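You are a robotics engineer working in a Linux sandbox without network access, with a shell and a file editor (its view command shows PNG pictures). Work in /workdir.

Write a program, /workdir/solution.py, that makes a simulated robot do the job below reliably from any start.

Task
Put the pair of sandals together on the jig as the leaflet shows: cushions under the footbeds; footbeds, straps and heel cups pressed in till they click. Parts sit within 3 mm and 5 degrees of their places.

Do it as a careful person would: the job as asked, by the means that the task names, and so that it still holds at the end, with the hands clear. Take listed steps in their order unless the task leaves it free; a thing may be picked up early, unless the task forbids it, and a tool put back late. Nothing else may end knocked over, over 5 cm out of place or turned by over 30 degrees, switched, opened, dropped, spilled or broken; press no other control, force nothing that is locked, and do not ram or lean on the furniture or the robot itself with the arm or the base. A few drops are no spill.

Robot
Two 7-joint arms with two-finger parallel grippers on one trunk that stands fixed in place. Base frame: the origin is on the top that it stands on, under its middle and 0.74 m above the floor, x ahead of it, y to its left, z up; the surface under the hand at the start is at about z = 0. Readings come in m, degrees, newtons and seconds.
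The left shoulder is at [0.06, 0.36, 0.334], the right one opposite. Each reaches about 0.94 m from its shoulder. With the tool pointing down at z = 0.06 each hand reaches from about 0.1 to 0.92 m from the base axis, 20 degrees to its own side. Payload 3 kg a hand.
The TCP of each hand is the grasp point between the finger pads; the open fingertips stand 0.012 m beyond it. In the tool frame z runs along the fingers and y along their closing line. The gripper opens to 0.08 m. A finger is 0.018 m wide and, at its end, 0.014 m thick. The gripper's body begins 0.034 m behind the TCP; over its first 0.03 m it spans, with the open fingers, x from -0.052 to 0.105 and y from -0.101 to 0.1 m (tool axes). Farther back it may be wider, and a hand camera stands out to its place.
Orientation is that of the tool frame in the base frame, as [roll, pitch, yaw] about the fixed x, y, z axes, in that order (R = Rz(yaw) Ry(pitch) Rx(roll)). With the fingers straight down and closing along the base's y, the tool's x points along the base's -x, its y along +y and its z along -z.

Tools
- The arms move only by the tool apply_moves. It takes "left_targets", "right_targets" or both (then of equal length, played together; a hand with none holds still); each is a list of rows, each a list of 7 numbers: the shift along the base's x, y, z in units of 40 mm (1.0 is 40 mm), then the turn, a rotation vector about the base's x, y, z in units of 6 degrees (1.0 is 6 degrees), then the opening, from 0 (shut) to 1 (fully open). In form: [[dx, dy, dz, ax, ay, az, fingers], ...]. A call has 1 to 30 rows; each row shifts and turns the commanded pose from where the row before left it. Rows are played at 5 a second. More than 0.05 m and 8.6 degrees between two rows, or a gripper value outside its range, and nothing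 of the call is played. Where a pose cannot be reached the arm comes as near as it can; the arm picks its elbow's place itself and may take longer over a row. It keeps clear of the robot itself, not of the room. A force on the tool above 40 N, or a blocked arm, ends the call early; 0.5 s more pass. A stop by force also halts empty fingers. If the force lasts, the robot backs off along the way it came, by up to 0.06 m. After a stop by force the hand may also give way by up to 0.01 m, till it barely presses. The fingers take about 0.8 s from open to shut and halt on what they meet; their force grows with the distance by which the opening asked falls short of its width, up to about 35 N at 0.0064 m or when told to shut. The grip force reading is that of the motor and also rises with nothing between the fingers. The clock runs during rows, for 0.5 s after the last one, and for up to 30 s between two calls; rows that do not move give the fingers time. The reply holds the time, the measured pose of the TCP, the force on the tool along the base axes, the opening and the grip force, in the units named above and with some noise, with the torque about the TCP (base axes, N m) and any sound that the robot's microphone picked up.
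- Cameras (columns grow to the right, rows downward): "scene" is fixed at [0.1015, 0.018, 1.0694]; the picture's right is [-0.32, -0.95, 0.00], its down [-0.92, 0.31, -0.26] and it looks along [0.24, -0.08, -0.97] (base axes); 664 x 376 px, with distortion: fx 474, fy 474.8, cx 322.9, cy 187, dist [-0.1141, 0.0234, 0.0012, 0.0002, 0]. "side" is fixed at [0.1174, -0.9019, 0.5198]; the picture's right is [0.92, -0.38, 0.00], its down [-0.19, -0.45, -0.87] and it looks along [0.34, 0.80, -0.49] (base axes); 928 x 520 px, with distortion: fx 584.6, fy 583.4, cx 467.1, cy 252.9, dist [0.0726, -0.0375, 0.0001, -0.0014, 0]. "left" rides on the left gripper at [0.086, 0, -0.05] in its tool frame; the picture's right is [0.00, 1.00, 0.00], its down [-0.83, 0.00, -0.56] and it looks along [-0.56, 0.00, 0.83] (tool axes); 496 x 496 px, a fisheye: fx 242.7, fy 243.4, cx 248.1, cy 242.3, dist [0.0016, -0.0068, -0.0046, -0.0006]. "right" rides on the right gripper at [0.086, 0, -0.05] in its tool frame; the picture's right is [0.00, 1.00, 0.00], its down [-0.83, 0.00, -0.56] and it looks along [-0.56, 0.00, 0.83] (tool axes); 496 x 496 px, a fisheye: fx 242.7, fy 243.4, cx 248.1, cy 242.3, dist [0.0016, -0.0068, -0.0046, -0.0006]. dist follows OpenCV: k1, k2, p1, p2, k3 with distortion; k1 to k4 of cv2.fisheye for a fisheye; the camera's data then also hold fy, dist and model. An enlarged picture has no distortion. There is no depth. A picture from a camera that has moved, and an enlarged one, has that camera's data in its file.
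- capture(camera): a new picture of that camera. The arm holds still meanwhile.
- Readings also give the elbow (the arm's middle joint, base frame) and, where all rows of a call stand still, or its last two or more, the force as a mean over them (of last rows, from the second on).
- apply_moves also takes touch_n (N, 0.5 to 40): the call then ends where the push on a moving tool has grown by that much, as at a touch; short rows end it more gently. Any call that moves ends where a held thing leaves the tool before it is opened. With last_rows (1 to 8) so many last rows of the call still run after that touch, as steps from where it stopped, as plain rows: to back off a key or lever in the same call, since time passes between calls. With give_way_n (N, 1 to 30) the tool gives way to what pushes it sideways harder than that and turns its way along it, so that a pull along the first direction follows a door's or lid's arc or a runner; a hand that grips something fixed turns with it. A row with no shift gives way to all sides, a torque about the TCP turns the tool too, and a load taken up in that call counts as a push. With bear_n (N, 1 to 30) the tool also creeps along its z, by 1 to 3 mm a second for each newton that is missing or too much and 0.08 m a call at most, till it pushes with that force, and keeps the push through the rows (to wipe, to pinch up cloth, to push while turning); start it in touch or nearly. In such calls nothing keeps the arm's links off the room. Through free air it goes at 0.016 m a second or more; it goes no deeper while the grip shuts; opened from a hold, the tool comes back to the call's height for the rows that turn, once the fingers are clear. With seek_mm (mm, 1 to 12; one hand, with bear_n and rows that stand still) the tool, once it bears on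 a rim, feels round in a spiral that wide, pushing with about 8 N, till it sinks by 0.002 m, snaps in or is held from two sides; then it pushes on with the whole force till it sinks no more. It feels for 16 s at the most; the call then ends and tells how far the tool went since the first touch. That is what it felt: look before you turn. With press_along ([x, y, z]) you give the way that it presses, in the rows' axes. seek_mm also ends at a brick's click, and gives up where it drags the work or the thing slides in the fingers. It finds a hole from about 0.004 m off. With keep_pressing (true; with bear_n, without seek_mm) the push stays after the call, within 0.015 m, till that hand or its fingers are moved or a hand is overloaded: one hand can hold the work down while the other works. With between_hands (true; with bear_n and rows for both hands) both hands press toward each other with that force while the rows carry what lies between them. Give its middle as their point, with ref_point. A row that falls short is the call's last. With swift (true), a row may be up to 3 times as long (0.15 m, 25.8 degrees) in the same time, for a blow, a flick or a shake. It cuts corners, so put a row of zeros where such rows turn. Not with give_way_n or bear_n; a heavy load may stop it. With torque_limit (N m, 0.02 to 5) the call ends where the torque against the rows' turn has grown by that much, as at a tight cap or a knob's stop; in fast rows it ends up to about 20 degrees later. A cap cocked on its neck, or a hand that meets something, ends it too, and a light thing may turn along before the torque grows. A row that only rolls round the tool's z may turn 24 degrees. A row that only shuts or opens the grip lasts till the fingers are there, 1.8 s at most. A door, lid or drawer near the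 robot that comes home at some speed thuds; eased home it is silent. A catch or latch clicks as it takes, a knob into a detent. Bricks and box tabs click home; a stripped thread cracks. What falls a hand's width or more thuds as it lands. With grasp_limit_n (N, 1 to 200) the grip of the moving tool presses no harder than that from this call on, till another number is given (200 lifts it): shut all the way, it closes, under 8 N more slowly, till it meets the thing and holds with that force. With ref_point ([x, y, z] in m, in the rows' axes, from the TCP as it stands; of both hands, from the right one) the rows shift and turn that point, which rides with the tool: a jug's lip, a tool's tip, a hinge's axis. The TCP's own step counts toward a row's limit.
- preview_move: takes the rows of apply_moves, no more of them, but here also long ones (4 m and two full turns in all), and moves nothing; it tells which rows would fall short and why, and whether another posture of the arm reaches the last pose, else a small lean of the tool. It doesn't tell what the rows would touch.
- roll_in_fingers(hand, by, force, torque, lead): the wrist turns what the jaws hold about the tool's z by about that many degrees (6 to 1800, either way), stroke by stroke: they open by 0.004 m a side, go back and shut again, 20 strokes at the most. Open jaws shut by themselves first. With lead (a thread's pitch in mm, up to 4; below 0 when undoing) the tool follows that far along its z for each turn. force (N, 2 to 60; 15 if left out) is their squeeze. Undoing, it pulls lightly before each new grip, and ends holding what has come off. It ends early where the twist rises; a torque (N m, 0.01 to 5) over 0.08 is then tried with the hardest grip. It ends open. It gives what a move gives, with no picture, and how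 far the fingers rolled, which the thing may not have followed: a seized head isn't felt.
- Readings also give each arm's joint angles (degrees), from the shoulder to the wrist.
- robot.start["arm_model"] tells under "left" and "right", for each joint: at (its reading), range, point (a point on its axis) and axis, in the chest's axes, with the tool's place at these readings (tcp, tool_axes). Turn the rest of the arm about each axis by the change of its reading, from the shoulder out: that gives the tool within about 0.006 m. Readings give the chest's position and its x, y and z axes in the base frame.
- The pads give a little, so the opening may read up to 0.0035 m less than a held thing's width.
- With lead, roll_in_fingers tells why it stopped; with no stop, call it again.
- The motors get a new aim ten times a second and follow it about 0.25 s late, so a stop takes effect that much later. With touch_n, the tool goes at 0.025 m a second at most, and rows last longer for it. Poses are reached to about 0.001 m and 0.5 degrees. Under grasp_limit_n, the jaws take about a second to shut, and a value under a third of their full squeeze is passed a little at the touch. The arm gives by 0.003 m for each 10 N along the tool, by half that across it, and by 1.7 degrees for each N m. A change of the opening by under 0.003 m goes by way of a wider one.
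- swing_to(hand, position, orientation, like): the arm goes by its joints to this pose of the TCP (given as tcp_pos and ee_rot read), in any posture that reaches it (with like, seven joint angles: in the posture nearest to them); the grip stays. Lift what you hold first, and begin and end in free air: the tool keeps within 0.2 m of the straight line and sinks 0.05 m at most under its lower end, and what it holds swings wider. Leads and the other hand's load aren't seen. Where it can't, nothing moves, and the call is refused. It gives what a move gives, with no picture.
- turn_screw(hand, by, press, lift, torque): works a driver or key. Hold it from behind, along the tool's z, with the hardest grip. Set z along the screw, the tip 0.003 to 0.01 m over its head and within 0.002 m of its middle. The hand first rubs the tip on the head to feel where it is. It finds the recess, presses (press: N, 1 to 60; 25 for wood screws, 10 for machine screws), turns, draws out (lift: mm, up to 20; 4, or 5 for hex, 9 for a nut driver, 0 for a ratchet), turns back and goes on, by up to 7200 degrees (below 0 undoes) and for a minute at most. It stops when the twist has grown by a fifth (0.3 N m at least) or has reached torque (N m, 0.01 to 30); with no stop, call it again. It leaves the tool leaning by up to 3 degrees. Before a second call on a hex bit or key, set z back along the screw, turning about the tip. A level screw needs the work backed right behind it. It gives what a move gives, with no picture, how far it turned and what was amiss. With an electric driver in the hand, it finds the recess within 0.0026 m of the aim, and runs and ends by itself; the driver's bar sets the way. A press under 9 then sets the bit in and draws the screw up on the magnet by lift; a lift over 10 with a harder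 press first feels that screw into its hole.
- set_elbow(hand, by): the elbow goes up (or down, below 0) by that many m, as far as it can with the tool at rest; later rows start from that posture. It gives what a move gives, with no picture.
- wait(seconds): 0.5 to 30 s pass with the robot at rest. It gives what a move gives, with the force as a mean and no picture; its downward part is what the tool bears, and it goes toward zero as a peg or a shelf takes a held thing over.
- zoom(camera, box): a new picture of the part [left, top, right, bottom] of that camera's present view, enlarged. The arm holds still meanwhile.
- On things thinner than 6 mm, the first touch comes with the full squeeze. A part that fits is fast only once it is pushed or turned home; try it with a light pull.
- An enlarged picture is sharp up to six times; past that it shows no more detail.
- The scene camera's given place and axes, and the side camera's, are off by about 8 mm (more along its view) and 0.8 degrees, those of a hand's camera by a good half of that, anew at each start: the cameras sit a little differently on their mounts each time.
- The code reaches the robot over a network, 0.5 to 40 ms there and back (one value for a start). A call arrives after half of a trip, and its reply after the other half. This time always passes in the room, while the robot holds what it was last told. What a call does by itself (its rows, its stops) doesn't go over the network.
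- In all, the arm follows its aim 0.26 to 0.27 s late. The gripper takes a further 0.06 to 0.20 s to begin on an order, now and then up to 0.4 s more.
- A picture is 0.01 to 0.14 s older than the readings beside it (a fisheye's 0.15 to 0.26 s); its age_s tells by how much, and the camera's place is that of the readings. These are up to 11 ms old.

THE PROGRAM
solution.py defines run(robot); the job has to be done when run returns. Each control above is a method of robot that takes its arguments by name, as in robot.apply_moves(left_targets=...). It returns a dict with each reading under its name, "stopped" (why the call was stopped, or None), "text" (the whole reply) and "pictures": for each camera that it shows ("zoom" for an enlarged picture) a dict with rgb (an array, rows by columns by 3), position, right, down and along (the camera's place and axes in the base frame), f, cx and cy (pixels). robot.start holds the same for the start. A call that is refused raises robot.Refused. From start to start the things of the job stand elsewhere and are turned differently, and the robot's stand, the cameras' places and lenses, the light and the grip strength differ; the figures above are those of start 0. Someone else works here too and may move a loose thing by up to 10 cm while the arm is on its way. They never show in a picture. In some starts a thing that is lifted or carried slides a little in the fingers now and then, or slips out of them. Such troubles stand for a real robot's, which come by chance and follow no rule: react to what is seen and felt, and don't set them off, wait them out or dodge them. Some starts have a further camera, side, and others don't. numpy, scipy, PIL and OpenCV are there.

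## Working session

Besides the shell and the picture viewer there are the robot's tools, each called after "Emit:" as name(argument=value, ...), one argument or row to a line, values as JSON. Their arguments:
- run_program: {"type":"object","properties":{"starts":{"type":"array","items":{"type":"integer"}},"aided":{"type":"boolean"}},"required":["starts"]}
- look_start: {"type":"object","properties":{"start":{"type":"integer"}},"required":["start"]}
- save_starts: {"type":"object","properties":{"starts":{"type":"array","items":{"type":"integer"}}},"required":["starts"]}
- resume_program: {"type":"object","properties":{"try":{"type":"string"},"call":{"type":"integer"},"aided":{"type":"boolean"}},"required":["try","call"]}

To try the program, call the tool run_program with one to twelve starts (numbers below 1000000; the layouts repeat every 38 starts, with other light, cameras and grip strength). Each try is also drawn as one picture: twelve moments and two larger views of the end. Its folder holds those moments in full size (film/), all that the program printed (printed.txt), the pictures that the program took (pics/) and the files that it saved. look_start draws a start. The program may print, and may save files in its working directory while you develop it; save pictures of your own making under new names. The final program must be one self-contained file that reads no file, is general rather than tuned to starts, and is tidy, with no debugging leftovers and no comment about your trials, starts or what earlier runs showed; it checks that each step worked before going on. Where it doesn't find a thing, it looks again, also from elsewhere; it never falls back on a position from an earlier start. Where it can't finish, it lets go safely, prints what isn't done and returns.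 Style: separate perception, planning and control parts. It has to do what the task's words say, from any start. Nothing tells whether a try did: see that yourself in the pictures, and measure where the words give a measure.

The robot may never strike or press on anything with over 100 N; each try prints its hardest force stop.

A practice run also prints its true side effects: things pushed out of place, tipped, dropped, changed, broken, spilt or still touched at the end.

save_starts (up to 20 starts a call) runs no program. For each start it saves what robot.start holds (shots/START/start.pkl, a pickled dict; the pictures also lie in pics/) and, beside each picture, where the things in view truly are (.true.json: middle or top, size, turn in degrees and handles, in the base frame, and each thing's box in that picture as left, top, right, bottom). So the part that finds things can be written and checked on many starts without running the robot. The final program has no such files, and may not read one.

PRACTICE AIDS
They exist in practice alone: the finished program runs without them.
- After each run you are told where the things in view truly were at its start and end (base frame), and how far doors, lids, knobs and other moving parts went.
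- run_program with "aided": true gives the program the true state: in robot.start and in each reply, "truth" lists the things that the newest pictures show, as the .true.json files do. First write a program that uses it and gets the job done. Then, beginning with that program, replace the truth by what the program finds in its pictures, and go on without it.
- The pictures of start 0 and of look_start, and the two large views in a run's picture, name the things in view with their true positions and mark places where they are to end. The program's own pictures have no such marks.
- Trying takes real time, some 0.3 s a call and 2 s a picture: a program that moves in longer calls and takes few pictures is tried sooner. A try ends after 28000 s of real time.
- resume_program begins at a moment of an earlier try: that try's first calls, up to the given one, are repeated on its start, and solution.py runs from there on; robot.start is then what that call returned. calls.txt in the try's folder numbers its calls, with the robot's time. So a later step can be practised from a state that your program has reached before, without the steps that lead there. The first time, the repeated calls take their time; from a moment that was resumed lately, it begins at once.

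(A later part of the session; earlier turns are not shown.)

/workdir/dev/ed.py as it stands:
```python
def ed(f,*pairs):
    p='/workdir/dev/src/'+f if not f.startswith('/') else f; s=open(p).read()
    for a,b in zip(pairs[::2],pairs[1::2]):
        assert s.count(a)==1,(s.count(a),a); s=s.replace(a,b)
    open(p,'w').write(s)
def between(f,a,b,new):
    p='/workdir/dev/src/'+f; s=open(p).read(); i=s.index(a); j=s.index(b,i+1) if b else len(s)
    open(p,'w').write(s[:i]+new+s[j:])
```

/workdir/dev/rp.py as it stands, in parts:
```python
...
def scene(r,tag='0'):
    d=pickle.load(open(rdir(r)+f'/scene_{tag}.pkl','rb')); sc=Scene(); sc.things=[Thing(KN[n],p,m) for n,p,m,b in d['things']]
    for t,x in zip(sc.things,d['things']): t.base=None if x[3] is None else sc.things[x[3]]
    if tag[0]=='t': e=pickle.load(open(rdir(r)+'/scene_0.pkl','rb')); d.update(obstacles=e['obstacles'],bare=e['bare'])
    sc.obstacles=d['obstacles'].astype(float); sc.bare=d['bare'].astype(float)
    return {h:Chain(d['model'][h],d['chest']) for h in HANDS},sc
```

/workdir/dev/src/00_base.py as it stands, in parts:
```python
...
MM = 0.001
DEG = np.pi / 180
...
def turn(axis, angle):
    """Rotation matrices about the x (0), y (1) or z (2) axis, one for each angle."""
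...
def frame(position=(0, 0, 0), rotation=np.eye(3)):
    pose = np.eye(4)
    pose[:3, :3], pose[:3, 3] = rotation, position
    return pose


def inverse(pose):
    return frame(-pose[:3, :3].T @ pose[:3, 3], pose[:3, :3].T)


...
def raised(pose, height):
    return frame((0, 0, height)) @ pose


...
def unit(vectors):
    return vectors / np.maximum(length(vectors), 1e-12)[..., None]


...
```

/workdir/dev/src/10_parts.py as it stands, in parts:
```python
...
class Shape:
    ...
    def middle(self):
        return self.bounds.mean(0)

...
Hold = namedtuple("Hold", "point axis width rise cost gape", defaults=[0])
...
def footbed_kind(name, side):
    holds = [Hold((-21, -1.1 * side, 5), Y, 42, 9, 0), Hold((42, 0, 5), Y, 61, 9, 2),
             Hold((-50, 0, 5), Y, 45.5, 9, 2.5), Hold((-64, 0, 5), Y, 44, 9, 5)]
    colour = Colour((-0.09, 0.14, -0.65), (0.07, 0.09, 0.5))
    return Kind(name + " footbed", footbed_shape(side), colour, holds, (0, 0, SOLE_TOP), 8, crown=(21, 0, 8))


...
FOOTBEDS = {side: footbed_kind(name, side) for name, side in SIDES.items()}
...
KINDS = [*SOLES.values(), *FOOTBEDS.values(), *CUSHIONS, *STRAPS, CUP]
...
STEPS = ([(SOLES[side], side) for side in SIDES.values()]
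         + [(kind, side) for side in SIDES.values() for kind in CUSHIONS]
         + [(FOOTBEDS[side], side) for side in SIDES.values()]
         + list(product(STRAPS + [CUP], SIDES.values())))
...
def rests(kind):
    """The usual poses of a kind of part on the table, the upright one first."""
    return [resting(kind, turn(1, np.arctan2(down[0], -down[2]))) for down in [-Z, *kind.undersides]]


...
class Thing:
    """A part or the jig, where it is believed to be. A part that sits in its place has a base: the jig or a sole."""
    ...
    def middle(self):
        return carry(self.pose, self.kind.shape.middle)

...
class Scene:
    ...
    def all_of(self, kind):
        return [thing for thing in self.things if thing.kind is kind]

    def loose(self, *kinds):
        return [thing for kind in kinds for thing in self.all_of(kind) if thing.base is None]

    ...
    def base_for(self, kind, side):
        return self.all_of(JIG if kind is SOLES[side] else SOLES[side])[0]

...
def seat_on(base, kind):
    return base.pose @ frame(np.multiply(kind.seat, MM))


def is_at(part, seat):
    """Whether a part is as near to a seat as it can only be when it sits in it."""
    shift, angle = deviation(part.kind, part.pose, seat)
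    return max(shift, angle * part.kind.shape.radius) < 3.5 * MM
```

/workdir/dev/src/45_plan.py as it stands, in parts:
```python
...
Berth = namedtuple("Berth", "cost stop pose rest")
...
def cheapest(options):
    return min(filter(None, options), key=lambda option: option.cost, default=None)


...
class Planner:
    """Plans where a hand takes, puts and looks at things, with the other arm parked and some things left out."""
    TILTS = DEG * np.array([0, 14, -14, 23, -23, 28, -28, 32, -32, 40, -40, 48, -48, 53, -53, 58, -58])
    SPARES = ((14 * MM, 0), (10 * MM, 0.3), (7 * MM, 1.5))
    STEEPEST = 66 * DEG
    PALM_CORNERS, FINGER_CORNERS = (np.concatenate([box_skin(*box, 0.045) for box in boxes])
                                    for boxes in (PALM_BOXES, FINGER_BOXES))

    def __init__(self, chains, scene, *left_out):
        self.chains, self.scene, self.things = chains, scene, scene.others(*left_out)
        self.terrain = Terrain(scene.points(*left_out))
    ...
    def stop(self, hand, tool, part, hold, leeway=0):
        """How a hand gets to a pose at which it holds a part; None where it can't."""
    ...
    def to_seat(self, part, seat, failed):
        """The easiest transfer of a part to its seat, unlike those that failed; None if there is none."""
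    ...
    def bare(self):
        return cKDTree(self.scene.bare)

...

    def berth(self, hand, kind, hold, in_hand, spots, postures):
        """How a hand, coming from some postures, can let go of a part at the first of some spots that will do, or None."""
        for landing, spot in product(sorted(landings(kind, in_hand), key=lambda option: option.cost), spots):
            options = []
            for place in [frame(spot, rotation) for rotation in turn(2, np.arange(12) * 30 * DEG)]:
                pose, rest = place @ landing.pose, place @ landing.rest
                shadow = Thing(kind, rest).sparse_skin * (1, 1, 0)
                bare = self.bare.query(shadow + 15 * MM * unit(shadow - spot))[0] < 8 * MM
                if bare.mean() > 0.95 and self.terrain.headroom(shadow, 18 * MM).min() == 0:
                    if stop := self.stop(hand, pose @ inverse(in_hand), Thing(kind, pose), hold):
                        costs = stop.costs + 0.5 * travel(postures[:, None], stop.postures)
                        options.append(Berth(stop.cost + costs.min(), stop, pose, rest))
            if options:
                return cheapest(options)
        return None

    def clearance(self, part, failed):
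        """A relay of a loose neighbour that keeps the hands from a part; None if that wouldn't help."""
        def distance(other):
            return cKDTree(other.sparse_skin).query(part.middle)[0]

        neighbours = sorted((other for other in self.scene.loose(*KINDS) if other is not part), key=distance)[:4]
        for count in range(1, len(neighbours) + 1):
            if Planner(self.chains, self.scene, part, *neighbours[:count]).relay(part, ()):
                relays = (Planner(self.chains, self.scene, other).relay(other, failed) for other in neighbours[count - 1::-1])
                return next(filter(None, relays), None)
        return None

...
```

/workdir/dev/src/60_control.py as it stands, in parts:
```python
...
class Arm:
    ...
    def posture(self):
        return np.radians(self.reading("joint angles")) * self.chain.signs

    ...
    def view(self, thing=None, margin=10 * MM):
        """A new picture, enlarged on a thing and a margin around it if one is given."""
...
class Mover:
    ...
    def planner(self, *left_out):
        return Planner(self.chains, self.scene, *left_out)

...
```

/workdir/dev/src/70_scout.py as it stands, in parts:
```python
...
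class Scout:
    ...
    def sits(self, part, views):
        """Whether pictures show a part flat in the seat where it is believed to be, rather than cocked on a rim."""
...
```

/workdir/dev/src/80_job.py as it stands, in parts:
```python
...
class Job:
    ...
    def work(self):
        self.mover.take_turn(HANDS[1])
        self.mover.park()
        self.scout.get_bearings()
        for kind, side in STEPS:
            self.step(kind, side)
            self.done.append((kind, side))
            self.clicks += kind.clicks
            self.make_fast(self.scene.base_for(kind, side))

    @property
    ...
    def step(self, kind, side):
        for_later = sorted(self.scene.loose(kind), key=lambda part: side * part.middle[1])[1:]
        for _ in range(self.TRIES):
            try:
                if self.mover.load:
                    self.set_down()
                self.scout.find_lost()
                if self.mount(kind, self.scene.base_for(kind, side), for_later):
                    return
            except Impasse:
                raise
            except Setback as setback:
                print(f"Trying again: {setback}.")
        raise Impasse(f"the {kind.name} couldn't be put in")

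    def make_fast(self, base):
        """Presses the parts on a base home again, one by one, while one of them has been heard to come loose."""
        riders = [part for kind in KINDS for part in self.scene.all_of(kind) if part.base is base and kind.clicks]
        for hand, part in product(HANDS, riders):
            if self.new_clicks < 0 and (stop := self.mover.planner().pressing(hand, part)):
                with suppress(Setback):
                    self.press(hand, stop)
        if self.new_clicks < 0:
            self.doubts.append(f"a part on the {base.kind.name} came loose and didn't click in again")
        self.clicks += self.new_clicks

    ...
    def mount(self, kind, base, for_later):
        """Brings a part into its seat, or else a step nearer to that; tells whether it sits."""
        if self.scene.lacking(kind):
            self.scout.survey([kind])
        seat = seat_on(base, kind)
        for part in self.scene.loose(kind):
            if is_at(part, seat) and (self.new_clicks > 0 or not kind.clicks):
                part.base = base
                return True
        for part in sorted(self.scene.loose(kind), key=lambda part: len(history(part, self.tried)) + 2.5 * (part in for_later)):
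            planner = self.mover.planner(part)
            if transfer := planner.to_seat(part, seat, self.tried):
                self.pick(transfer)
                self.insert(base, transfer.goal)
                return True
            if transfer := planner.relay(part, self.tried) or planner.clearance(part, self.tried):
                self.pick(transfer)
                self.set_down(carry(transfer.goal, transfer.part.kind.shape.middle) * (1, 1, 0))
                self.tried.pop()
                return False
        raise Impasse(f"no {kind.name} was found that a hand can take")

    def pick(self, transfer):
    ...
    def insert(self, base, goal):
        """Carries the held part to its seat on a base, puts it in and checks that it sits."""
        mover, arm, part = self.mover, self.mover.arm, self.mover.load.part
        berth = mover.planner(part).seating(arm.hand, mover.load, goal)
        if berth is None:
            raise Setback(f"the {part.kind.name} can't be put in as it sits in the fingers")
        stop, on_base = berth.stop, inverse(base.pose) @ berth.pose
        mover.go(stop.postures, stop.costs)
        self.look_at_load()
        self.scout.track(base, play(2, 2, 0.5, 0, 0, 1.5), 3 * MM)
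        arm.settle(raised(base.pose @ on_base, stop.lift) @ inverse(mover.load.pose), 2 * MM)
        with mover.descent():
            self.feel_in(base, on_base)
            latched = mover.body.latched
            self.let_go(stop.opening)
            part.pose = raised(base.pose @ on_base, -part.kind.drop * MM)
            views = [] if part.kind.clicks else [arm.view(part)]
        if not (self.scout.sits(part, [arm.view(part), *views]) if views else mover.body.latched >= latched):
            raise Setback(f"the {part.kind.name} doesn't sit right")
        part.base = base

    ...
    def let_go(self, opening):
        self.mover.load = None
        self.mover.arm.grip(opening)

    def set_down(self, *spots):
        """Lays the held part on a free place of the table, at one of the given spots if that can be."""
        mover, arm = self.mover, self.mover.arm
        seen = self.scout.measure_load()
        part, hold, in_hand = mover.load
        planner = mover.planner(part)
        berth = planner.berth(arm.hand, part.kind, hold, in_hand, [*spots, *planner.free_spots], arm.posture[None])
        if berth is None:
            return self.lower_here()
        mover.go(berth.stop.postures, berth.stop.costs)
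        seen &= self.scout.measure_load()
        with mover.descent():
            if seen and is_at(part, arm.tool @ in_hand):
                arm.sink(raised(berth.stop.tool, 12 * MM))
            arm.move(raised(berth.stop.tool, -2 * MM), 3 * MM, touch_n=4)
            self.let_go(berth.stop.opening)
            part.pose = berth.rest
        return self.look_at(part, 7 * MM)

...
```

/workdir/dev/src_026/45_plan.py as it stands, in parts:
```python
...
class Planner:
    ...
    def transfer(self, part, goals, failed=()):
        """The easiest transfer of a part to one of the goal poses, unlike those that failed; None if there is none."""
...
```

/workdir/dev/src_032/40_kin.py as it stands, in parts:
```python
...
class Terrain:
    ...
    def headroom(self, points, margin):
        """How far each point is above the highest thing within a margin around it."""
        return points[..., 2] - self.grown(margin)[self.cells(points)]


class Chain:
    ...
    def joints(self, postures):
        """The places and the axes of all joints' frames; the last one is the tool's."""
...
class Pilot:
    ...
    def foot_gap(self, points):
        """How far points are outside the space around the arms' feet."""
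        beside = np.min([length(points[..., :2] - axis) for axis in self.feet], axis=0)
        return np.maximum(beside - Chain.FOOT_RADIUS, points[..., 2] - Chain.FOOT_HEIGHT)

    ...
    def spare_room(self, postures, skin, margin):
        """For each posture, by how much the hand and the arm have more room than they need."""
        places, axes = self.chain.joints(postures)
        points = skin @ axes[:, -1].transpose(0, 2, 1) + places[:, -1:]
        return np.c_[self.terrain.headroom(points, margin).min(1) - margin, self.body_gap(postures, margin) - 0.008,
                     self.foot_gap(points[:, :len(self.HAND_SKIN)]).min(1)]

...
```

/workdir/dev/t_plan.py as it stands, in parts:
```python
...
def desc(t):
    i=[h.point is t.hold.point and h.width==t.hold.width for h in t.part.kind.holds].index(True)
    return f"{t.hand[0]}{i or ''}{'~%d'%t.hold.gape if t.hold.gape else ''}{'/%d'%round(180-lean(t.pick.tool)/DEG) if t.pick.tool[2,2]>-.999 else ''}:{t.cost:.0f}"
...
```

```bash
cd /workdir/dev; cp -r src src_038; python - <<'E'
from ed import *
ed('80_job.py','''            self.done.append((kind, side))
            self.clicks += kind.clicks
            self.make_fast(self.scene.base_for(kind, side))
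''','''            self.done.append((kind, side))
''','''        for_later = sorted(self.scene.loose(kind), key=lambda part: side * part.middle[1])[1:]
''','''        base = self.scene.base_for(kind, side)
        for_later = sorted(self.scene.loose(kind), key=lambda part: side * part.middle[1])[1:]
''','''                if self.mount(kind, self.scene.base_for(kind, side), for_later):
                    return
''','''                if self.mount(kind, base, for_later):
                    self.clicks += kind.clicks
                    return self.make_fast(base)
''','''for kind in KINDS for part in self.scene.all_of(kind) if part.base''','''for kind in KINDS[::-1] for part in self.scene.all_of(kind) if part.base''',
'''            if is_at(part, seat) and (self.new_clicks > 0 or not kind.clicks):''','''            if is_at(part, seat):''',
'''            latched = mover.body.latched
            self.let_go(stop.opening)''','''            self.let_go(stop.opening)''',
'''        if not (self.scout.sits(part, [arm.view(part), *views]) if views else mover.body.latched >= latched):''',
'''        if views and not self.scout.sits(part, [arm.view(part), *views]):''')
ed('10_parts.py','Hold((-50, 0, 5), Y, 45.5, 9, 2.5), Hold((-64, 0, 5), Y, 44, 9, 5)]','Hold((-54, 0, 5), Y, 45.5, 9, 2.5)]')
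ed('45_plan.py','48, -48, 53, -53,','46, -46, 50, -50, 54, -54,')
E
./build.sh; cat data.py | head -20; timeout 900 python t_plan.py 038_start74 36
```

```text
2349 ../solution.py
from load import *
from truth import truth
import pickle
KN={k.name:k for k in [JIG]+[s[0] for s in STEPS]}
def tkind(n): return KN.get(n.replace('sandal ',''))
def tpose(t):
    k=tkind(t['name']); R=turn(2,(t['yaw']+(90 if k is JIG else 0))*DEG)
    p=frame(np.array(t['centre'])-R@k.shape.middle,R)
    if abs(p[2,3])<.0012: p[2,3]=0
    return p
def dataset(s):
    L=pickle.load(open(f'/workdir/runs/018_start{s}/log.pkl','rb')); eyes={h:Eye() for h in HANDS}; V=[]
    for l in L:
        v=View(l['pic'],eyes[l['hand']],l['tool'],.08); v.tag=l['tag']; v.hand=l['hand']; v.q=l['q']; V.append(v)
    return V,eyes,[(tkind(t['name']),tpose(t)) for t in truth(s)]
SETS=(5,11,16,25,27,36)
def overlay(v,things,others=(),up=1,text=''):
    im=cv2.resize(v.rgb[...,::-1],None,fx=up,fy=up,interpolation=cv2.INTER_CUBIC)
    for t in things:
        tr=trace_edges(v,t,[o for o in others if o is not t],max(.5*MM,1.3*v.pixel_size(t.middle)))
038_start74 [r/14:3>0.28,-0.75 L0/0 T14][r:3>0.42,-0.21 L0/0 T0]r1/50:15 r/23:6 l/40:10 l/23:5 r/14:3 r/32:6 r2/50:14 r/28:5 l2/28:8 r2/14:8 l2/32:9 r/40:7 r2/40:12 r/23:7 r1/40:11 r/23:4 37
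36 [l:3>0.32,-0.03 L0/0 T0][r:2>0.36,-0.73 L0/0 T0]r1/50:11 r/23:6 r/46:7 l/23:5 r/14:3 r/28:5 r2/50:14 r/23:5 l2/28:8 r/32:7 l2/32:9 r/28:6 r2/46:12 r/23:7 r1/46:11 . 40
```

```bash
cd /workdir/dev; python - <<'E'
from ed import *
ed('45_plan.py','''    def berth(self, hand, kind, hold, in_hand, spots, postures):
        """How a hand, coming from some postures, can let go of a part at the first of some spots that will do, or None."""
''','''    def berth(self, hand, kind, hold, in_hand, spots, postures, sequel=None):
        """How a hand, coming from some postures, can let go of a part at the first of some spots that will do, or None.

        If it can be, the part is turned so that it can be taken as in a transfer that is to follow.
        """
''','''                        options.append(Berth(stop.cost + costs.min(), stop, pose, rest))
''','''                        hindrance = 8 if sequel and not self.allows(sequel, Thing(kind, rest)) else 0
                        options.append(Berth(stop.cost + costs.min() + hindrance, stop, pose, rest))
''','''    def clearance(self, part, failed):''','''    def allows(self, transfer, part):
        """Whether a part can be taken in the same way as the one of a transfer."""
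        tool = part.pose @ inverse(transfer.part.pose) @ transfer.pick.tool
        return any(self.stop(transfer.hand, raised(tool, rise * MM), part, transfer.hold) for rise in (0, 1, 2))

    def clearance(self, part, failed):''')
ed('80_job.py','''        berth = planner.berth(arm.hand, part.kind, hold, in_hand, [*spots, *planner.free_spots], arm.posture[None])
''','''        seat = next(seat_on(self.scene.base_for(kind, side), kind) for kind, side in STEPS[len(self.done):])
        sequel = planner.to_seat(Thing(part.kind, seat), seat, ()) if part.kind is STEPS[len(self.done)][0] else None
        spots = [*spots, *planner.free_spots]
        berth = planner.berth(arm.hand, part.kind, hold, in_hand, spots, arm.posture[None], sequel)
''')
ed('80_job.py','''        seat = next(seat_on(self.scene.base_for(kind, side), kind) for kind, side in STEPS[len(self.done):])
        sequel = planner.to_seat(Thing(part.kind, seat), seat, ()) if part.kind is STEPS[len(self.done)][0] else None
''','''        kind, side = STEPS[len(self.done)]
        seat = seat_on(self.scene.base_for(kind, side), kind)
        sequel = planner.to_seat(Thing(kind, seat), seat, ()) if part.kind is kind else None
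''')
E
python mkinject.py 038_start74 t542 6
```

```text
2379 ../solution.py
472 540.1 s wait
473 540.1 s zoom
474 541.0 s apply_moves
475 542.0 s wait
476 542.1 s zoom
```

Emit:
resume_program(
  try="038_start74",
  call=476,
  aided=true,
)

```text
start 74: the program ran to its end; ended at 1019 s after 393 calls; force stops 0; side effects: none; picture: runs/039_start74/film.png
truly, at the start (base frame, m): sandal jig middle [0.27, -0.391, 0.016], turned -1.0 degrees; left sandal sole middle [0.339, -0.21, 0.014], turned 2.0 degrees; heel cushion middle [0.094, -0.206, 0.005], turned -82.0 degrees; ball cushion middle [0.159, -0.049, 0.005], turned -106.0 degrees; right sandal sole middle [0.325, -0.568, 0.014], turned 0.0 degrees; heel cushion middle [0.498, -0.723, 0.005], turned 54.0 degrees; ball cushion middle [0.59, -0.649, 0.005], turned -172.0 degrees; left footbed middle [0.326, -0.118, 0.004], turned 0.0 degrees; toe strap middle [0.53, -0.011, 0.022], turned -96.0 degrees; instep strap middle [0.475, -0.112, 0.028], turned 55.0 degrees; ankle strap middle [0.494, -0.318, 0.032], turned -38.0 degrees; heel cup middle [0.432, -0.316, 0.026], turned -163.0 degrees; right footbed middle [0.136, -0.675, 0.004], turned 14.0 degrees; toe strap middle [0.474, -0.613, 0.022], turned 120.0 degrees; instep strap middle [0.18, -0.551, 0.028], turned 113.0 degrees; ankle strap middle [0.442, -0.479, 0.032], turned 26.0 degrees
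truly, at the end (base frame, m): sandal jig middle [0.27, -0.391, 0.016], turned -1.0 degrees; left sandal sole middle [0.214, -0.382, 0.035], turned 89.0 degrees; heel cushion middle [0.214, -0.44, 0.036], turned -84.0 degrees; ball cushion middle [0.215, -0.343, 0.036], turned -75.0 degrees; right sandal sole middle [0.326, -0.384, 0.035], turned 89.0 degrees; heel cushion middle [0.325, -0.442, 0.036], turned 112.0 degrees; ball cushion middle [0.327, -0.345, 0.036], turned -72.0 degrees; left footbed middle [0.279, -0.751, 0.004], turned -150.0 degrees; toe strap middle [0.53, -0.011, 0.022], turned -96.0 degrees; instep strap middle [0.475, -0.112, 0.028], turned 55.0 degrees; ankle strap middle [0.494, -0.318, 0.032], turned -38.0 degrees; heel cup middle [0.432, -0.316, 0.026], turned -163.0 degrees; right footbed middle [0.136, -0.675, 0.004], turned 14.0 degrees; toe strap middle [0.474, -0.613, 0.022], turned 120.0 degrees; instep strap middle [0.194, -0.586, 0.008], turned 83.0 degrees; ankle strap middle [0.442, -0.479, 0.032], turned 26.0 degrees
Trying again: the left footbed slipped out of the fingers.
Giving up the left footbed couldn't be put in
Not done: the left sandal lacks its footbed; the right sandal lacks its footbed; the left sandal lacks its toe strap; the right sandal lacks its toe strap; the left sandal lacks its instep strap; the right sandal lacks its instep strap; the left sandal lacks its ankle strap; the right sandal lacks its ankle strap; the left sandal lacks its heel cup; the right sandal lacks its heel cup.
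```

```bash
cd /workdir/runs/039_start74; head -40 dev.txt | cut -c1-220; grep -n " pick " dev.txt | cut -c1-200
```

```text
  542.1 step ======== left footbed -1 real 367 cpu 1
  542.1 pick right left footbed at [ 0.33 -0.12  0.  ] lean 0 hold [-54   0   5] w46 tilt 50 cost 12.8 lift 0.050
  544.5     swing   [0.5048, -0.2037, 0.2778] F [0.5, -0.5, -0.2] op 0.0499   [48. 34.  6. 78. -5. 68.  8.]
  547.1     swing   [0.4385, 0.3605, 0.6278] F [-0.3, 0.2, 1.0] op 0.0499   [  0. -25.  -0. 100.   0. 105.   0.]
  548.5     swing   [0.4976, -0.3296, 0.5734] F [-0.6, 0.3, 0.2] op 0.0495   [  4. -22.  11. 110. -27.  91.  -4.]
  551.2     swing   [0.2709, -0.1173, 0.0662] F [0.4, 0.3, -0.4] op 0.0495   [  25.   10.   38.  166. -111.   53.  -11.]
  552.1     apply 1x [0. 0. 0.] f59  [0.2709, -0.1173, 0.0661] F [-0.1, 0.4, -0.4] op 0.0595   
  553.1   #1 track left footbed e0.89 c0.99 s1.00 d [-0.3  0.1 -0.   0.   0.   0. ] TRUE-err [-0.6  0.3  0.5] yaw 0.0 tilt 0.0/0 
  555.0     apply 6x [  0.3  -0.2 -29.6] f59 {'touch_n': 6} [0.2721, -0.1172, 0.037] F [-0.7, 0.2, 0.6] op 0.0595   
  556.0   #2 track left footbed e0.90 c0.99 s1.00 d [ 0.2  0.1  0.   0.   0.  -0. ] TRUE-err [-0.4  0.4  0.5] yaw 0.0 tilt 0.0/0 
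  557.6     apply 5x [ -0.7  -0.1 -20.5] f59 {'touch_n': 6} [0.2716, -0.117, 0.0167] F [-0.2, -0.5, -0.3] op 0.0595   
  559.3     apply 1x [0. 0. 0.] f0  [0.2716, -0.1172, 0.0167] F [0.1, -0.8, -0.1] op 0.0456   
  560.2     apply 2x [ 0.   0.  49.5] f0  [0.2722, -0.1179, 0.0653] F [-0.3, -0.7, 0.0] op 0.0456   
  561.2   #3 measure_load left footbed e0.89 c0.90 s1.00 d [ 0.2  0.5 -0.1 -0.  -0.3  0.2] TRUE-err [0.1 0.3 0.4] yaw -0.1 tilt 0.0/0 
  561.2 insert 
  563.8     swing   [0.3077, -0.3655, 0.1926] F [-0.5, -0.3, 0.5] op 0.0456   [ 10. -17.  27. 169. -48.  74. -10.]
  566.1     swing   [0.1894, -0.4147, 0.127] F [-0.1, 0.3, -0.7] op 0.0 stopped (right hand): the held thing left the tool  [-44.  -4.  33. 166.  -6.  74.   3.]
  566.1 SETBACK in insert : the left footbed slipped out of the fingers [-44.  -4.  33. 166.  -6.  74.   3.]
  566.1 search_near [ 0.14 -0.41  0.  ] ['left footbed']
  567.8     apply 1x [0. 0. 0.] f80  [0.1894, -0.4142, 0.1275] F [-0.8, -0.3, 0.4] op 0.0796   
  569.5     swing   [0.2111, -0.4859, 0.2128] F [-0.1, 0.4, 0.6] op 0.0796   [-39. -40.  -3. 171.   0.  74.   4.]
  570.5   #4 track instep strap e0.23 c0.07 s1.00 d [ 1.7 -3.9 -0.   0.   0.  -5.4] TRUE-err [-12.7  30.2  19.5] yaw 5.1 tilt 0.0/90 
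  570.5 study left footbed [ 0.2  -0.58  0.01] 1.14
  579.7     swing   [0.2845, -0.5721, 0.2035] F [0.6, 0.2, 0.0] op 0.0796   [ -37.  -31.   -7.  170.   -6.   41. -130.]
  586.4     swing   [0.2562, -0.6396, 0.2033] F [-0.4, 0.3, -1.5] op 0.0796   [-56. -24.   2. 165.   1.  39.  79.]
  591.5     swing   [0.2107, -0.6587, 0.2031] F [0.1, -0.5, -0.9] op 0.0796   [-61. -25.  -2. 166.  -2.  39. -62.]
  592.5   #5 study*21 left footbed e0.81 c0.99 s1.00 d [  0.7  -1.6   5.  -11.9 -13.5   0.6] TRUE-err [-0.4  0.4 -0.2] yaw 0.0 tilt 0.0/0 
  592.5 pick right left footbed at [ 0.2  -0.58  0.02] lean 0 hold [-21.   1.   5.] w42 tilt 28 cost 5.4 lift 0.050
  617.0     swing   [0.2174, -0.5662, 0.0793] F [0.3, -0.3, 1.2] op 0.0796   [-16.  -5. -30. 171. -62.  34. -23.]
  618.1     apply 1x [0. 0. 0.] f56  [0.2174, -0.5663, 0.0793] F [0.3, 0.1, -0.1] op 0.0555   
  619.1   #6 track left footbed e0.88 c0.99 s1.00 d [-0.2 -0.6  0.6 -0.  -0.  -0. ] TRUE-err [-0.6 -0.2  0.4] yaw -0.0 tilt 0.0/0 
  621.0     apply 6x [ -0.   -0.5 -28.9] f56 {'touch_n': 6} [0.2171, -0.5674, 0.05] F [-0.4, -0.2, 0.0] op 0.0555   
  622.0   #7 track left footbed e0.89 c0.99 s1.00 d [ 0.2  0.3  0.2 -0.  -0.  -0. ] TRUE-err [-0.4  0.1  0.6] yaw -0.0 tilt 0.0/0 
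  623.4     apply 4x [  0.4   0.8 -19.6] f56 {'touch_n': 6} [0.2183, -0.5665, 0.0311] F [0.0, 0.0, -0.2] op 0.0555   
  624.2     apply 1x [-0.8 -0.  -0.5] f56 {'touch_n': 8} [0.2184, -0.5664, 0.031] F [0.3, -0.7, -0.1] op 0.0555   
  625.0     apply 1x [-0.9 -0.1 -0.4] f56 {'touch_n': 8} [0.2173, -0.5664, 0.0301] F [0.2, 0.3, 0.7] op 0.0555   
  626.5     apply 1x [0. 0. 0.] f0  [0.2173, -0.5663, 0.0301] F [0.2, 0.2, -0.2] op 0.042   
  627.5     apply 2x [ 0.   0.  49.2] f0  [0.2163, -0.5659, 0.079] F [-0.3, 0.2, -0.6] op 0.042   
  628.5   #8 measure_load*1 left footbed e0.77 c0.90 s0.99 d [-5.9 -5.  -0.6 -0.4 -0.  -0.5] TRUE-err [-0.2 -0.1 -0.1] yaw 0.4 tilt 0.3/0 
  628.5 set_down 
2:  542.1 pick right left footbed at [ 0.33 -0.12  0.  ] lean 0 hold [-54   0   5] w46 tilt 50 cost 12.8 lift 0.050
28:  592.5 pick right left footbed at [ 0.2  -0.58  0.02] lean 0 hold [-21.   1.   5.] w42 tilt 28 cost 5.4 lift 0.050
57:  661.5 pick right left footbed at [ 0.28 -0.75  0.  ] lean 0 hold [-21.   1.   5.] w42 tilt 0 cost 2.1 lift 0.050
79:  702.3 pick right left footbed at [ 0.32 -0.11  0.  ] lean 0 hold [-21.   1.   5.] w42 tilt 0 cost 2.1 lift 0.050
99:  728.9 pick right left footbed at [ 0.28 -0.75  0.  ] lean 0 hold [-21.   1.   5.] w42 tilt 0 cost 2.1 lift 0.050
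123:  758.0 pick right left footbed at [ 0.32 -0.11  0.  ] lean 0 hold [-21.   1.   5.] w42 tilt 0 cost 2.1 lift 0.050
145:  786.4 pick right left footbed at [ 0.28 -0.75  0.  ] lean 0 hold [-21.   1.   5.] w42 tilt 0 cost 2.1 lift 0.050
167:  814.5 pick right left footbed at [ 0.32 -0.11  0.  ] lean 0 hold [-21.   1.   5.] w42 tilt 0 cost 2.1 lift 0.050
193:  845.7 pick right left footbed at [ 0.28 -0.75  0.  ] lean 0 hold [-21.   1.   5.] w42 tilt 0 cost 2.1 lift 0.050
215:  874.6 pick right left footbed at [ 0.32 -0.11  0.  ] lean 0 hold [-21.   1.   5.] w42 tilt 0 cost 2.1 lift 0.050
242:  906.4 pick right left footbed at [ 0.28 -0.75  0.  ] lean 0 hold [-21.   1.   5.] w42 tilt 0 cost 2.1 lift 0.050
262:  933.7 pick right left footbed at [ 0.32 -0.11  0.  ] lean 0 hold [-21.   1.   5.] w42 tilt 0 cost 2.1 lift 0.050
283:  961.4 pick right left footbed at [ 0.28 -0.75  0.  ] lean 0 hold [-21.   1.   5.] w42 tilt 0 cost 2.1 lift 0.050
303:  987.5 pick right left footbed at [ 0.32 -0.11  0.  ] lean 0 hold [-21.   1.   5.] w42 tilt 0 cost 2.0 lift 0.050
```

```bash
cd /workdir/dev; python - <<'E'
from ed import *
ed('40_kin.py','''        """For each posture, by how much the hand and the arm have more room than they need."""
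        places, axes = self.chain.joints(postures)
        points = skin @ axes[:, -1].transpose(0, 2, 1) + places[:, -1:]
''','''        """For each posture, by how much the arm, the hand and its load have more room than they need."""
        places, axes = self.chain.joints(postures)
        points = skin @ axes[:, -1].transpose(0, 2, 1) + places[:, -1:]
        hand, load = np.split(points, [len(self.HAND_SKIN)], axis=1)
''','''self.foot_gap(points[:, :len(self.HAND_SKIN)]).min(1)]''','''self.foot_gap(hand).min(1), self.foot_gap(load * (1, 1, 0)).min(1, initial=1) + 0.015]''')
E
./build.sh; cat > t36.py <<'E'
from rp import *
from t_plan import desc
chains,sc=scene('039_start74','t702')
part=sc.loose(FOOTBEDS[-1])[0]; kind=part.kind; base=sc.base_for(part.kind,-1); seat=seat_on(base,part.kind)
P=Planner(chains,sc,part); goal=Thing(part.kind,seat)
sq=P.to_seat(goal,seat,()); print(sq and desc(sq), sq and (inverse(seat)@sq.pick.tool))
for spot in P.free_spots:
    o=''
    for yaw in range(0,360,30):
        t=Thing(kind,frame(spot,turn(2,yaw*DEG))@rests(kind)[0]); shadow=t.sparse_skin*(1,1,0)
        ok=(P.bare.query(shadow + 15 * MM * unit(shadow - spot))[0] < 8 * MM).mean()>.95 and P.terrain.headroom(shadow, 18 * MM).min() == 0
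        o+=('#' if P.allows(sq,t) else 'o') if ok else ('+' if P.allows(sq,t) else '.')
    print(spot,o)
E
timeout 300 python t36.py
```

```text
2363 ../solution.py
r2/54:11 [[ 0.588  0.     0.809 -0.054]
 [ 0.    -1.     0.     0.   ]
 [ 0.809  0.    -0.588  0.016]
 [ 0.     0.     0.     1.   ]]
[ 0.28  -0.751  0.   ] oo....oo....
[ 0.32  -0.111  0.   ] oooooooooooo
[ 0.28  -0.151  0.   ] oooooooooooo
[ 0.36  -0.771  0.   ] o....oo.....
[ 0.36  -0.051  0.   ] ooo...ooo.o.
[ 0.36  -0.151  0.   ] o.ooooo.oooo
[ 0.42  -0.771  0.   ] o....oo.....
[ 0.24  -0.111  0.   ] oooooooooooo
[ 0.22  -0.771  0.   ] o.....o.....
[ 0.24  -0.711  0.   ] ........o...
[ 0.16  -0.771  0.   ] ............
[ 0.52  -0.751  0.   ] oo...ooo...o
[ 0.22  -0.171  0.   ] .oo..oo.o.oo
[ 0.32  -0.711  0.   ] ....ooo...oo
[ 0.4   -0.191  0.   ] oo..ooo....o
[ 0.42  -0.031  0.   ] ........o...
[ 0.26  -0.811  0.   ] ............
[ 0.3   -0.651  0.   ] ..ooo...ooo.
[ 0.32  -0.191  0.   ] oo...oo....o
[ 0.32  -0.591  0.   ] .o.....o....
```

```bash
cd /workdir/dev; python - <<'E'
from ed import *
ed('45_plan.py','postures, sequel=None):','postures, seat=None):',
'If it can be, the part is turned so that it can be taken as in a transfer that is to follow.','If it can be, the part is turned so that it can be taken from there to a seat.',
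'''                        hindrance = 8 if sequel and not self.allows(sequel, Thing(kind, rest)) else 0
                        options.append(Berth(stop.cost + costs.min() + hindrance, stop, pose, rest))
            if options:
                return cheapest(options)
''','''                        options.append(Berth(stop.cost + costs.min(), stop, pose, rest))
            for option in sorted(options, key=lambda option: option.cost):
                if seat is None or self.to_seat(Thing(kind, option.rest), seat, ()):
                    return option
            if options:
                return cheapest(options)
''')
between('45_plan.py','    def allows(','    def clearance(','')
ed('80_job.py','''        seat = seat_on(self.scene.base_for(kind, side), kind)
        sequel = planner.to_seat(Thing(kind, seat), seat, ()) if part.kind is kind else None
''','''        seat = seat_on(self.scene.base_for(kind, side), kind) if part.kind is kind else None
''','arm.posture[None], sequel)','arm.posture[None], seat)')
E
python mkinject.py 038_start74 t542 6
```

```text
2376 ../solution.py
472 540.1 s wait
473 540.1 s zoom
474 541.0 s apply_moves
475 542.0 s wait
476 542.1 s zoom
```

Emit:
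resume_program(
  try="038_start74",
  call=476,
  aided=true,
)

```text
start 74: the program ran to its end; ended at 1089 s after 521 calls; force stops 0; side effects: none; picture: runs/040_start74/film.png
truly, at the start (base frame, m): sandal jig middle [0.27, -0.391, 0.016], turned -1.0 degrees; left sandal sole middle [0.339, -0.21, 0.014], turned 2.0 degrees; heel cushion middle [0.094, -0.206, 0.005], turned -82.0 degrees; ball cushion middle [0.159, -0.049, 0.005], turned -106.0 degrees; right sandal sole middle [0.325, -0.568, 0.014], turned 0.0 degrees; heel cushion middle [0.498, -0.723, 0.005], turned 54.0 degrees; ball cushion middle [0.59, -0.649, 0.005], turned -172.0 degrees; left footbed middle [0.326, -0.118, 0.004], turned 0.0 degrees; toe strap middle [0.53, -0.011, 0.022], turned -96.0 degrees; instep strap middle [0.475, -0.112, 0.028], turned 55.0 degrees; ankle strap middle [0.494, -0.318, 0.032], turned -38.0 degrees; heel cup middle [0.432, -0.316, 0.026], turned -163.0 degrees; right footbed middle [0.136, -0.675, 0.004], turned 14.0 degrees; toe strap middle [0.474, -0.613, 0.022], turned 120.0 degrees; instep strap middle [0.18, -0.551, 0.028], turned 113.0 degrees; ankle strap middle [0.442, -0.479, 0.032], turned 26.0 degrees
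truly, at the end (base frame, m): sandal jig middle [0.27, -0.391, 0.016], turned -1.0 degrees; left sandal sole middle [0.21, -0.384, 0.041], turned 87.0 degrees; heel cushion middle [0.207, -0.441, 0.045], turned -85.0 degrees; ball cushion middle [0.212, -0.344, 0.04], turned -77.0 degrees; right sandal sole middle [0.327, -0.384, 0.035], turned 89.0 degrees; heel cushion middle [0.326, -0.442, 0.036], turned 112.0 degrees; ball cushion middle [0.328, -0.345, 0.036], turned -72.0 degrees; left footbed middle [0.21, -0.383, 0.051], turned 87.0 degrees; toe strap middle [0.212, -0.341, 0.055], turned -93.0 degrees; instep strap middle [0.21, -0.383, 0.065], turned 88.0 degrees; ankle strap middle [0.208, -0.423, 0.07], turned 87.0 degrees; heel cup middle [0.206, -0.46, 0.066], turned 88.0 degrees; right footbed middle [0.327, -0.383, 0.045], turned 89.0 degrees; toe strap middle [0.328, -0.342, 0.052], turned -91.0 degrees; instep strap middle [0.327, -0.384, 0.058], turned 89.0 degrees; ankle strap middle [0.326, -0.424, 0.062], turned -92.0 degrees
Trying again: the hand met something on its way down.
Trying again: the hand met something on its way down.
Trying again: the arm falls short of a pose.
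Trying again: the arm falls short of a pose.
Trying again: the arm falls short of a pose.
Not done: a part on the left sole came loose and didn't click in again.
```

```bash
cd /workdir/runs/040_start74; grep -n -E "step ====|SETBACK|heard|pick |press|track left sole" dev.txt | cut -c1-220
```

```text
1:  542.1 step ======== left footbed -1 real 2 cpu 0
2:  542.1 pick right left footbed at [ 0.33 -0.12  0.  ] lean 0 hold [-54   0   5] w46 tilt 50 cost 12.8 lift 0.050
19:  567.7   #5 track left sole e0.86 c0.90 s0.03 d [ 0.   2.   0.2 -0.  -0.   0.6] TRUE-err [0.2 1.9 0.4] yaw 0.7 tilt 0.0/0 
23:  571.8   #7 track left sole e0.76 c0.86 s0.37 d [-0.1 -1.5  0.2  0.   0.  -0.7] TRUE-err [0.  0.4 0.7] yaw 0.0 tilt 0.0/0 
25:  574.9     apply 8x [  0.3  -0.1 -13.2] f0 {'touch_n': 5} [0.2136, -0.4364, 0.0573] F [-0.2, 0.2, 1.2] op 0.0458 row 8 (right hand): TOUCH ['heard: snap'] 
28:  577.0 step ======== right footbed 1 real 40 cpu 3
29:  577.0 pick right right footbed at [ 0.14 -0.68  0.  ] lean 0 hold [-21.  -1.   5.] w42 tilt 23 cost 5.3 lift 0.050
49:  602.0     apply 8x [ -0.1  -0.3 -14.2] f0 {'touch_n': 5} [0.3274, -0.4071, 0.0586] F [-0.2, 0.2, 1.6] op 0.0416 row 8 (right hand): TOUCH ['heard: snap'] 
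52:  605.0 step ======== toe strap -1 real 70 cpu 5
53:  605.0 pick left toe strap at [ 0.53 -0.01  0.02] lean 0 hold [ 0  0 41] w16 tilt 28 cost 8.3 lift 0.050
72:  630.9   #19 track left sole e0.75 c0.41 s0.50 d [ 0.9  0.1 -0.1 -0.   0.  -0.1] TRUE-err [-0.1  0.5  0.6] yaw -0.0 tilt 0.0/0 
75:  634.3   #21 track left sole e0.74 c0.34 s0.50 d [ 0.5  0.3 -0.2 -0.   0.  -0.1] TRUE-err [0.4 0.8 0.4] yaw -0.1 tilt 0.0/0 
77:  637.8     apply 11x [  0.4  -0.3 -17.6] f0 {'touch_n': 5} [0.2161, -0.3406, 0.075] F [-1.0, 2.3, 0.1] op 0.0156 row 10 (left hand): TOUCH ['heard: snap'] 
80:  639.9 step ======== toe strap 1 real 113 cpu 8
81:  639.9 pick right toe strap at [ 0.47 -0.61  0.02] lean 0 hold [ 0  0 41] w16 tilt 14 cost 7.5 lift 0.050
102:  667.7 SETBACK in insert : the hand met something on its way down [ 12.  -3. -10. 155.   1.  62.   3.]
113:  681.5 pick right toe strap at [ 0.27 -0.75  0.02] lean 0 hold [ 0.  0. 24.] w71 tilt 28 cost 6.9 lift 0.057
134:  709.6     apply 11x [ -0.   -0.1 -17.2] f0 {'touch_n': 5} [0.3279, -0.3428, 0.0573] F [-0.7, 0.6, -1.7] op 0.0702 row 10 (right hand): TOUCH ['heard: snap'] 
137:  712.4 step ======== instep strap -1 real 192 cpu 14
138:  712.4 pick left instep strap at [ 0.47 -0.11  0.03] lean 0 hold [ 0.  0. 52.] w16 tilt 32 cost 8.9 lift 0.050
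154:  734.4   #41 track left sole e0.89 c0.96 s0.58 d [-0.1 -0.9  0.4 -0.  -0.  -0.7] TRUE-err [-0.7 -0.1  0.8] yaw 0.2 tilt 0.0/0 
157:  737.9   #43 track left sole e0.94 c0.95 s0.52 d [-0.1 -0.1 -0.1  0.  -0.   0. ] TRUE-err [ 0.2 -0.3  0.7] yaw 0.2 tilt 0.0/0 
162:  742.8   #45 track left sole e0.94 c0.95 s0.52 d [-0.1 -0.2 -0.  -0.  -0.  -0. ] TRUE-err [0.1 0.5 0.7] yaw 0.2 tilt 0.0/0 
170:  749.5   #47 track left sole e0.52 c0.69 s0.53 d [-1.4  0.8 -0.   0.  -0.   0.3] TRUE-err [-0.4  1.2 -9.4] yaw 0.6 tilt 0.0/3 
175:  754.4   #49 track left sole e0.91 c0.93 s0.52 d [-0.5  0.   0.   0.   0.   0.2] TRUE-err [0.2 0.3 0.7] yaw -0.2 tilt 0.0/0 
180:  759.6   #51 track left sole e0.51 c0.61 s0.54 d [-1.6 -0.4  0.1  0.  -0.   0.1] TRUE-err [ -0.4  -1.1 -11.2] yaw -0.1 tilt 0.0/2 
185:  764.2   #53 track left sole e0.57 c0.68 s0.54 d [-0.7  1.6  0.3 -0.   0.   0.3] TRUE-err [-0.1  2.5 -9.9] yaw 0.3 tilt 0.0/4 
187:  766.5     apply 11x [ -1.4   0.9 -19.1] f0 {'touch_n': 5} [0.2147, -0.3812, 0.0932] F [1.6, -1.5, -0.8] op 0.0156 row 4 (left hand): TOUCH ['heard: snap'] 
188:  767.6     apply 1x [0. 0. 0.] f30  [0.2146, -0.381, 0.0942] F [0.7, 1.1, -0.9] op 0.0293  ['heard: pop'] 
190:  768.5 step ======== instep strap 1 real 284 cpu 19
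191:  768.5 pick right instep strap at [ 0.18 -0.55  0.03] lean 0 hold [ 0.  0. 25.] w56 tilt 28 cost 6.4 lift 0.067
215:  802.1     apply 11x [  0.5  -0.1 -17.5] f0 {'touch_n': 5} [0.327, -0.3855, 0.0599] F [-1.0, 0.4, -1.3] op 0.0552 row 9 (right hand): TOUCH ['heard: snap'] 
218:  804.2 step ======== ankle strap -1 real 327 cpu 21
219:  804.2 pick right ankle strap at [ 0.49 -0.32  0.03] lean 0 hold [ 0.  0. 62.] w16 tilt 46 cost 12.7 lift 0.050
234:  823.5   #65 track left sole e0.72 c0.94 s0.44 d [ 0.7 -1.9  0.1 -0.  -0.  -0.8] TRUE-err [-0.3  0.7 -4.8] yaw -0.5 tilt 0.0/3 
238:  827.4   #67 track left sole e0.68 c0.86 s0.47 d [ 0.  -0.1 -0.   0.   0.   0.1] TRUE-err [-0.3  0.5 -4.9] yaw -0.4 tilt 0.0/3 
242:  831.3     apply 11x [  0.5  -0.1 -18. ] f0 {'touch_n': 5} [0.21, -0.4228, 0.1045] F [0.0, 1.0, 0.6] op 0.0156 row 5 (right hand): TOUCH ['heard: snap'] 
245:  833.5 step ======== ankle strap 1 real 365 cpu 23
246:  833.5 pick right ankle strap at [ 0.44 -0.48  0.03] lean 0 hold [ 0.  0. 26.] w54 tilt 28 cost 6.7 lift 0.072
266:  860.0     apply 11x [  0.3  -0.2 -16.6] f0 {'touch_n': 5} [0.326, -0.4246, 0.0632] F [-1.4, 0.4, -0.4] op 0.053 row 10 (right hand): TOUCH ['heard: snap'] 
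269:  862.1 step ======== heel cup -1 real 404 cpu 26
270:  862.1 pick right heel cup at [ 0.43 -0.32  0.03] lean 0 hold [-27   0  42] w4 tilt 40 cost 11.2 lift 0.050
286:  882.2   #79 track left sole e0.65 c0.87 s0.49 d [-0.  -1.4  0.4 -0.  -0.  -0.1] TRUE-err [-0.4 -0.9 -4.5] yaw 0.5 tilt 0.0/3 
290:  887.3 SETBACK in insert : the hand met something on its way down [  4. -18. -31. 167. -22.  71.  -3.]
300:  900.1 pick right heel cup at [ 0.28 -0.75  0.03] lean 0 hold [-6  0 29] w52 tilt 46 cost 9.9 lift 0.056
315:  919.4   #87 track left sole e0.61 c0.87 s0.67 d [-0.9  0.5  1.6  0.   0.  -1.2] TRUE-err [-1.3 -1.4 -2.9] yaw 0.3 tilt 0.0/4 
319:  924.3   #89 track left sole e0.63 c0.70 s0.47 d [-0.5 -1.2  0.  -0.   0.  -0.5] TRUE-err [-1.7 -2.5 -2.9] yaw -0.2 tilt 0.0/4 
324:  928.4 SETBACK in insert : the arm falls short of a pose [-77. -18.  22. 172.  33.  70.  10.]
334:  941.6 pick right heel cup at [ 0.28 -0.75  0.03] lean 0 hold [-6  0 29] w52 tilt 50 cost 12.8 lift 0.055
349:  959.5   #97 track left sole e0.66 c0.87 s0.67 d [ 0.6  1.3  0.6 -0.   0.   0.5] TRUE-err [-0.1 -1.3 -2.3] yaw 0.3 tilt 0.0/4 
352:  963.9   #99 track left sole e0.65 c0.68 s0.45 d [-0.5 -1.2 -0.1 -0.  -0.  -0.6] TRUE-err [-1.6 -2.5 -2.4] yaw -0.3 tilt 0.0/4 
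357:  968.0 SETBACK in insert : the arm falls short of a pose [-74. -15.  17. 171.  32.  72.  10.]
367:  981.3 pick right heel cup at [ 0.39 -0.65  0.03] lean 0 hold [-6  0 29] w52 tilt 50 cost 8.1 lift 0.055
381:  998.1   #107 track left sole e0.68 c0.87 s0.67 d [0.5 1.2 0.3 0.  0.  0.5] TRUE-err [-0.1 -1.3 -2.1] yaw 0.2 tilt 0.0/3 
385: 1003.1   #109 track left sole e0.61 c0.70 s0.48 d [-0.6 -1.3 -0.1 -0.   0.  -0.6] TRUE-err [-0.8 -2.6 -2.3] yaw -0.4 tilt 0.0/4 
390: 1007.2 SETBACK in insert : the arm falls short of a pose [-72. -15.  16. 171.  31.  71.  10.]
400: 1020.0 pick right heel cup at [ 0.28 -0.75  0.03] lean 0 hold [-27   0  42] w4 tilt 40 cost 16.8 lift 0.050
414: 1038.0   #117 track left sole e0.70 c0.89 s0.48 d [ 0.   1.4 -0.4 -0.  -0.   0.5] TRUE-err [-0.8 -1.2 -2.7] yaw 0.1 tilt 0.0/3 
417: 1042.5   #119 track left sole e0.73 c0.94 s0.38 d [ 0.1 -0.2 -0.1  0.  -0.  -0. ] TRUE-err [-0.7 -1.4 -2.8] yaw 0.1 tilt 0.0/3 
422: 1046.6   #121 track left sole e0.65 c0.91 s0.39 d [-0.6 -0.9 -0.2 -0.   0.   0.1] TRUE-err [-0.3 -0.2 -3. ] yaw 0.1 tilt 0.0/3 
427: 1051.2     apply 11x [ -0.4   0.1 -17.7] f0 {'touch_n': 5} [0.2058, -0.4729, 0.0842] F [1.5, -1.3, 0.0] op 0.0052 row 5 (right hand): TOUCH ['heard: snap'] 
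430: 1053.2 step ======== heel cup 1 real 668 cpu 44
431: 1053.2 pick right heel cup at [ 0.4  -0.65  0.03] lean 0 hold [-6  0 29] w52 tilt 23 cost 7.3 lift 0.056
457: 1083.6     apply 11x [ -0.3   0.6 -17.1] f0 {'touch_n': 5} [0.3253, -0.4532, 0.0667] F [0.4, -0.9, -0.8] op 0.0513 row 11 (right hand): TOUCH ['heard: snap'] 
```

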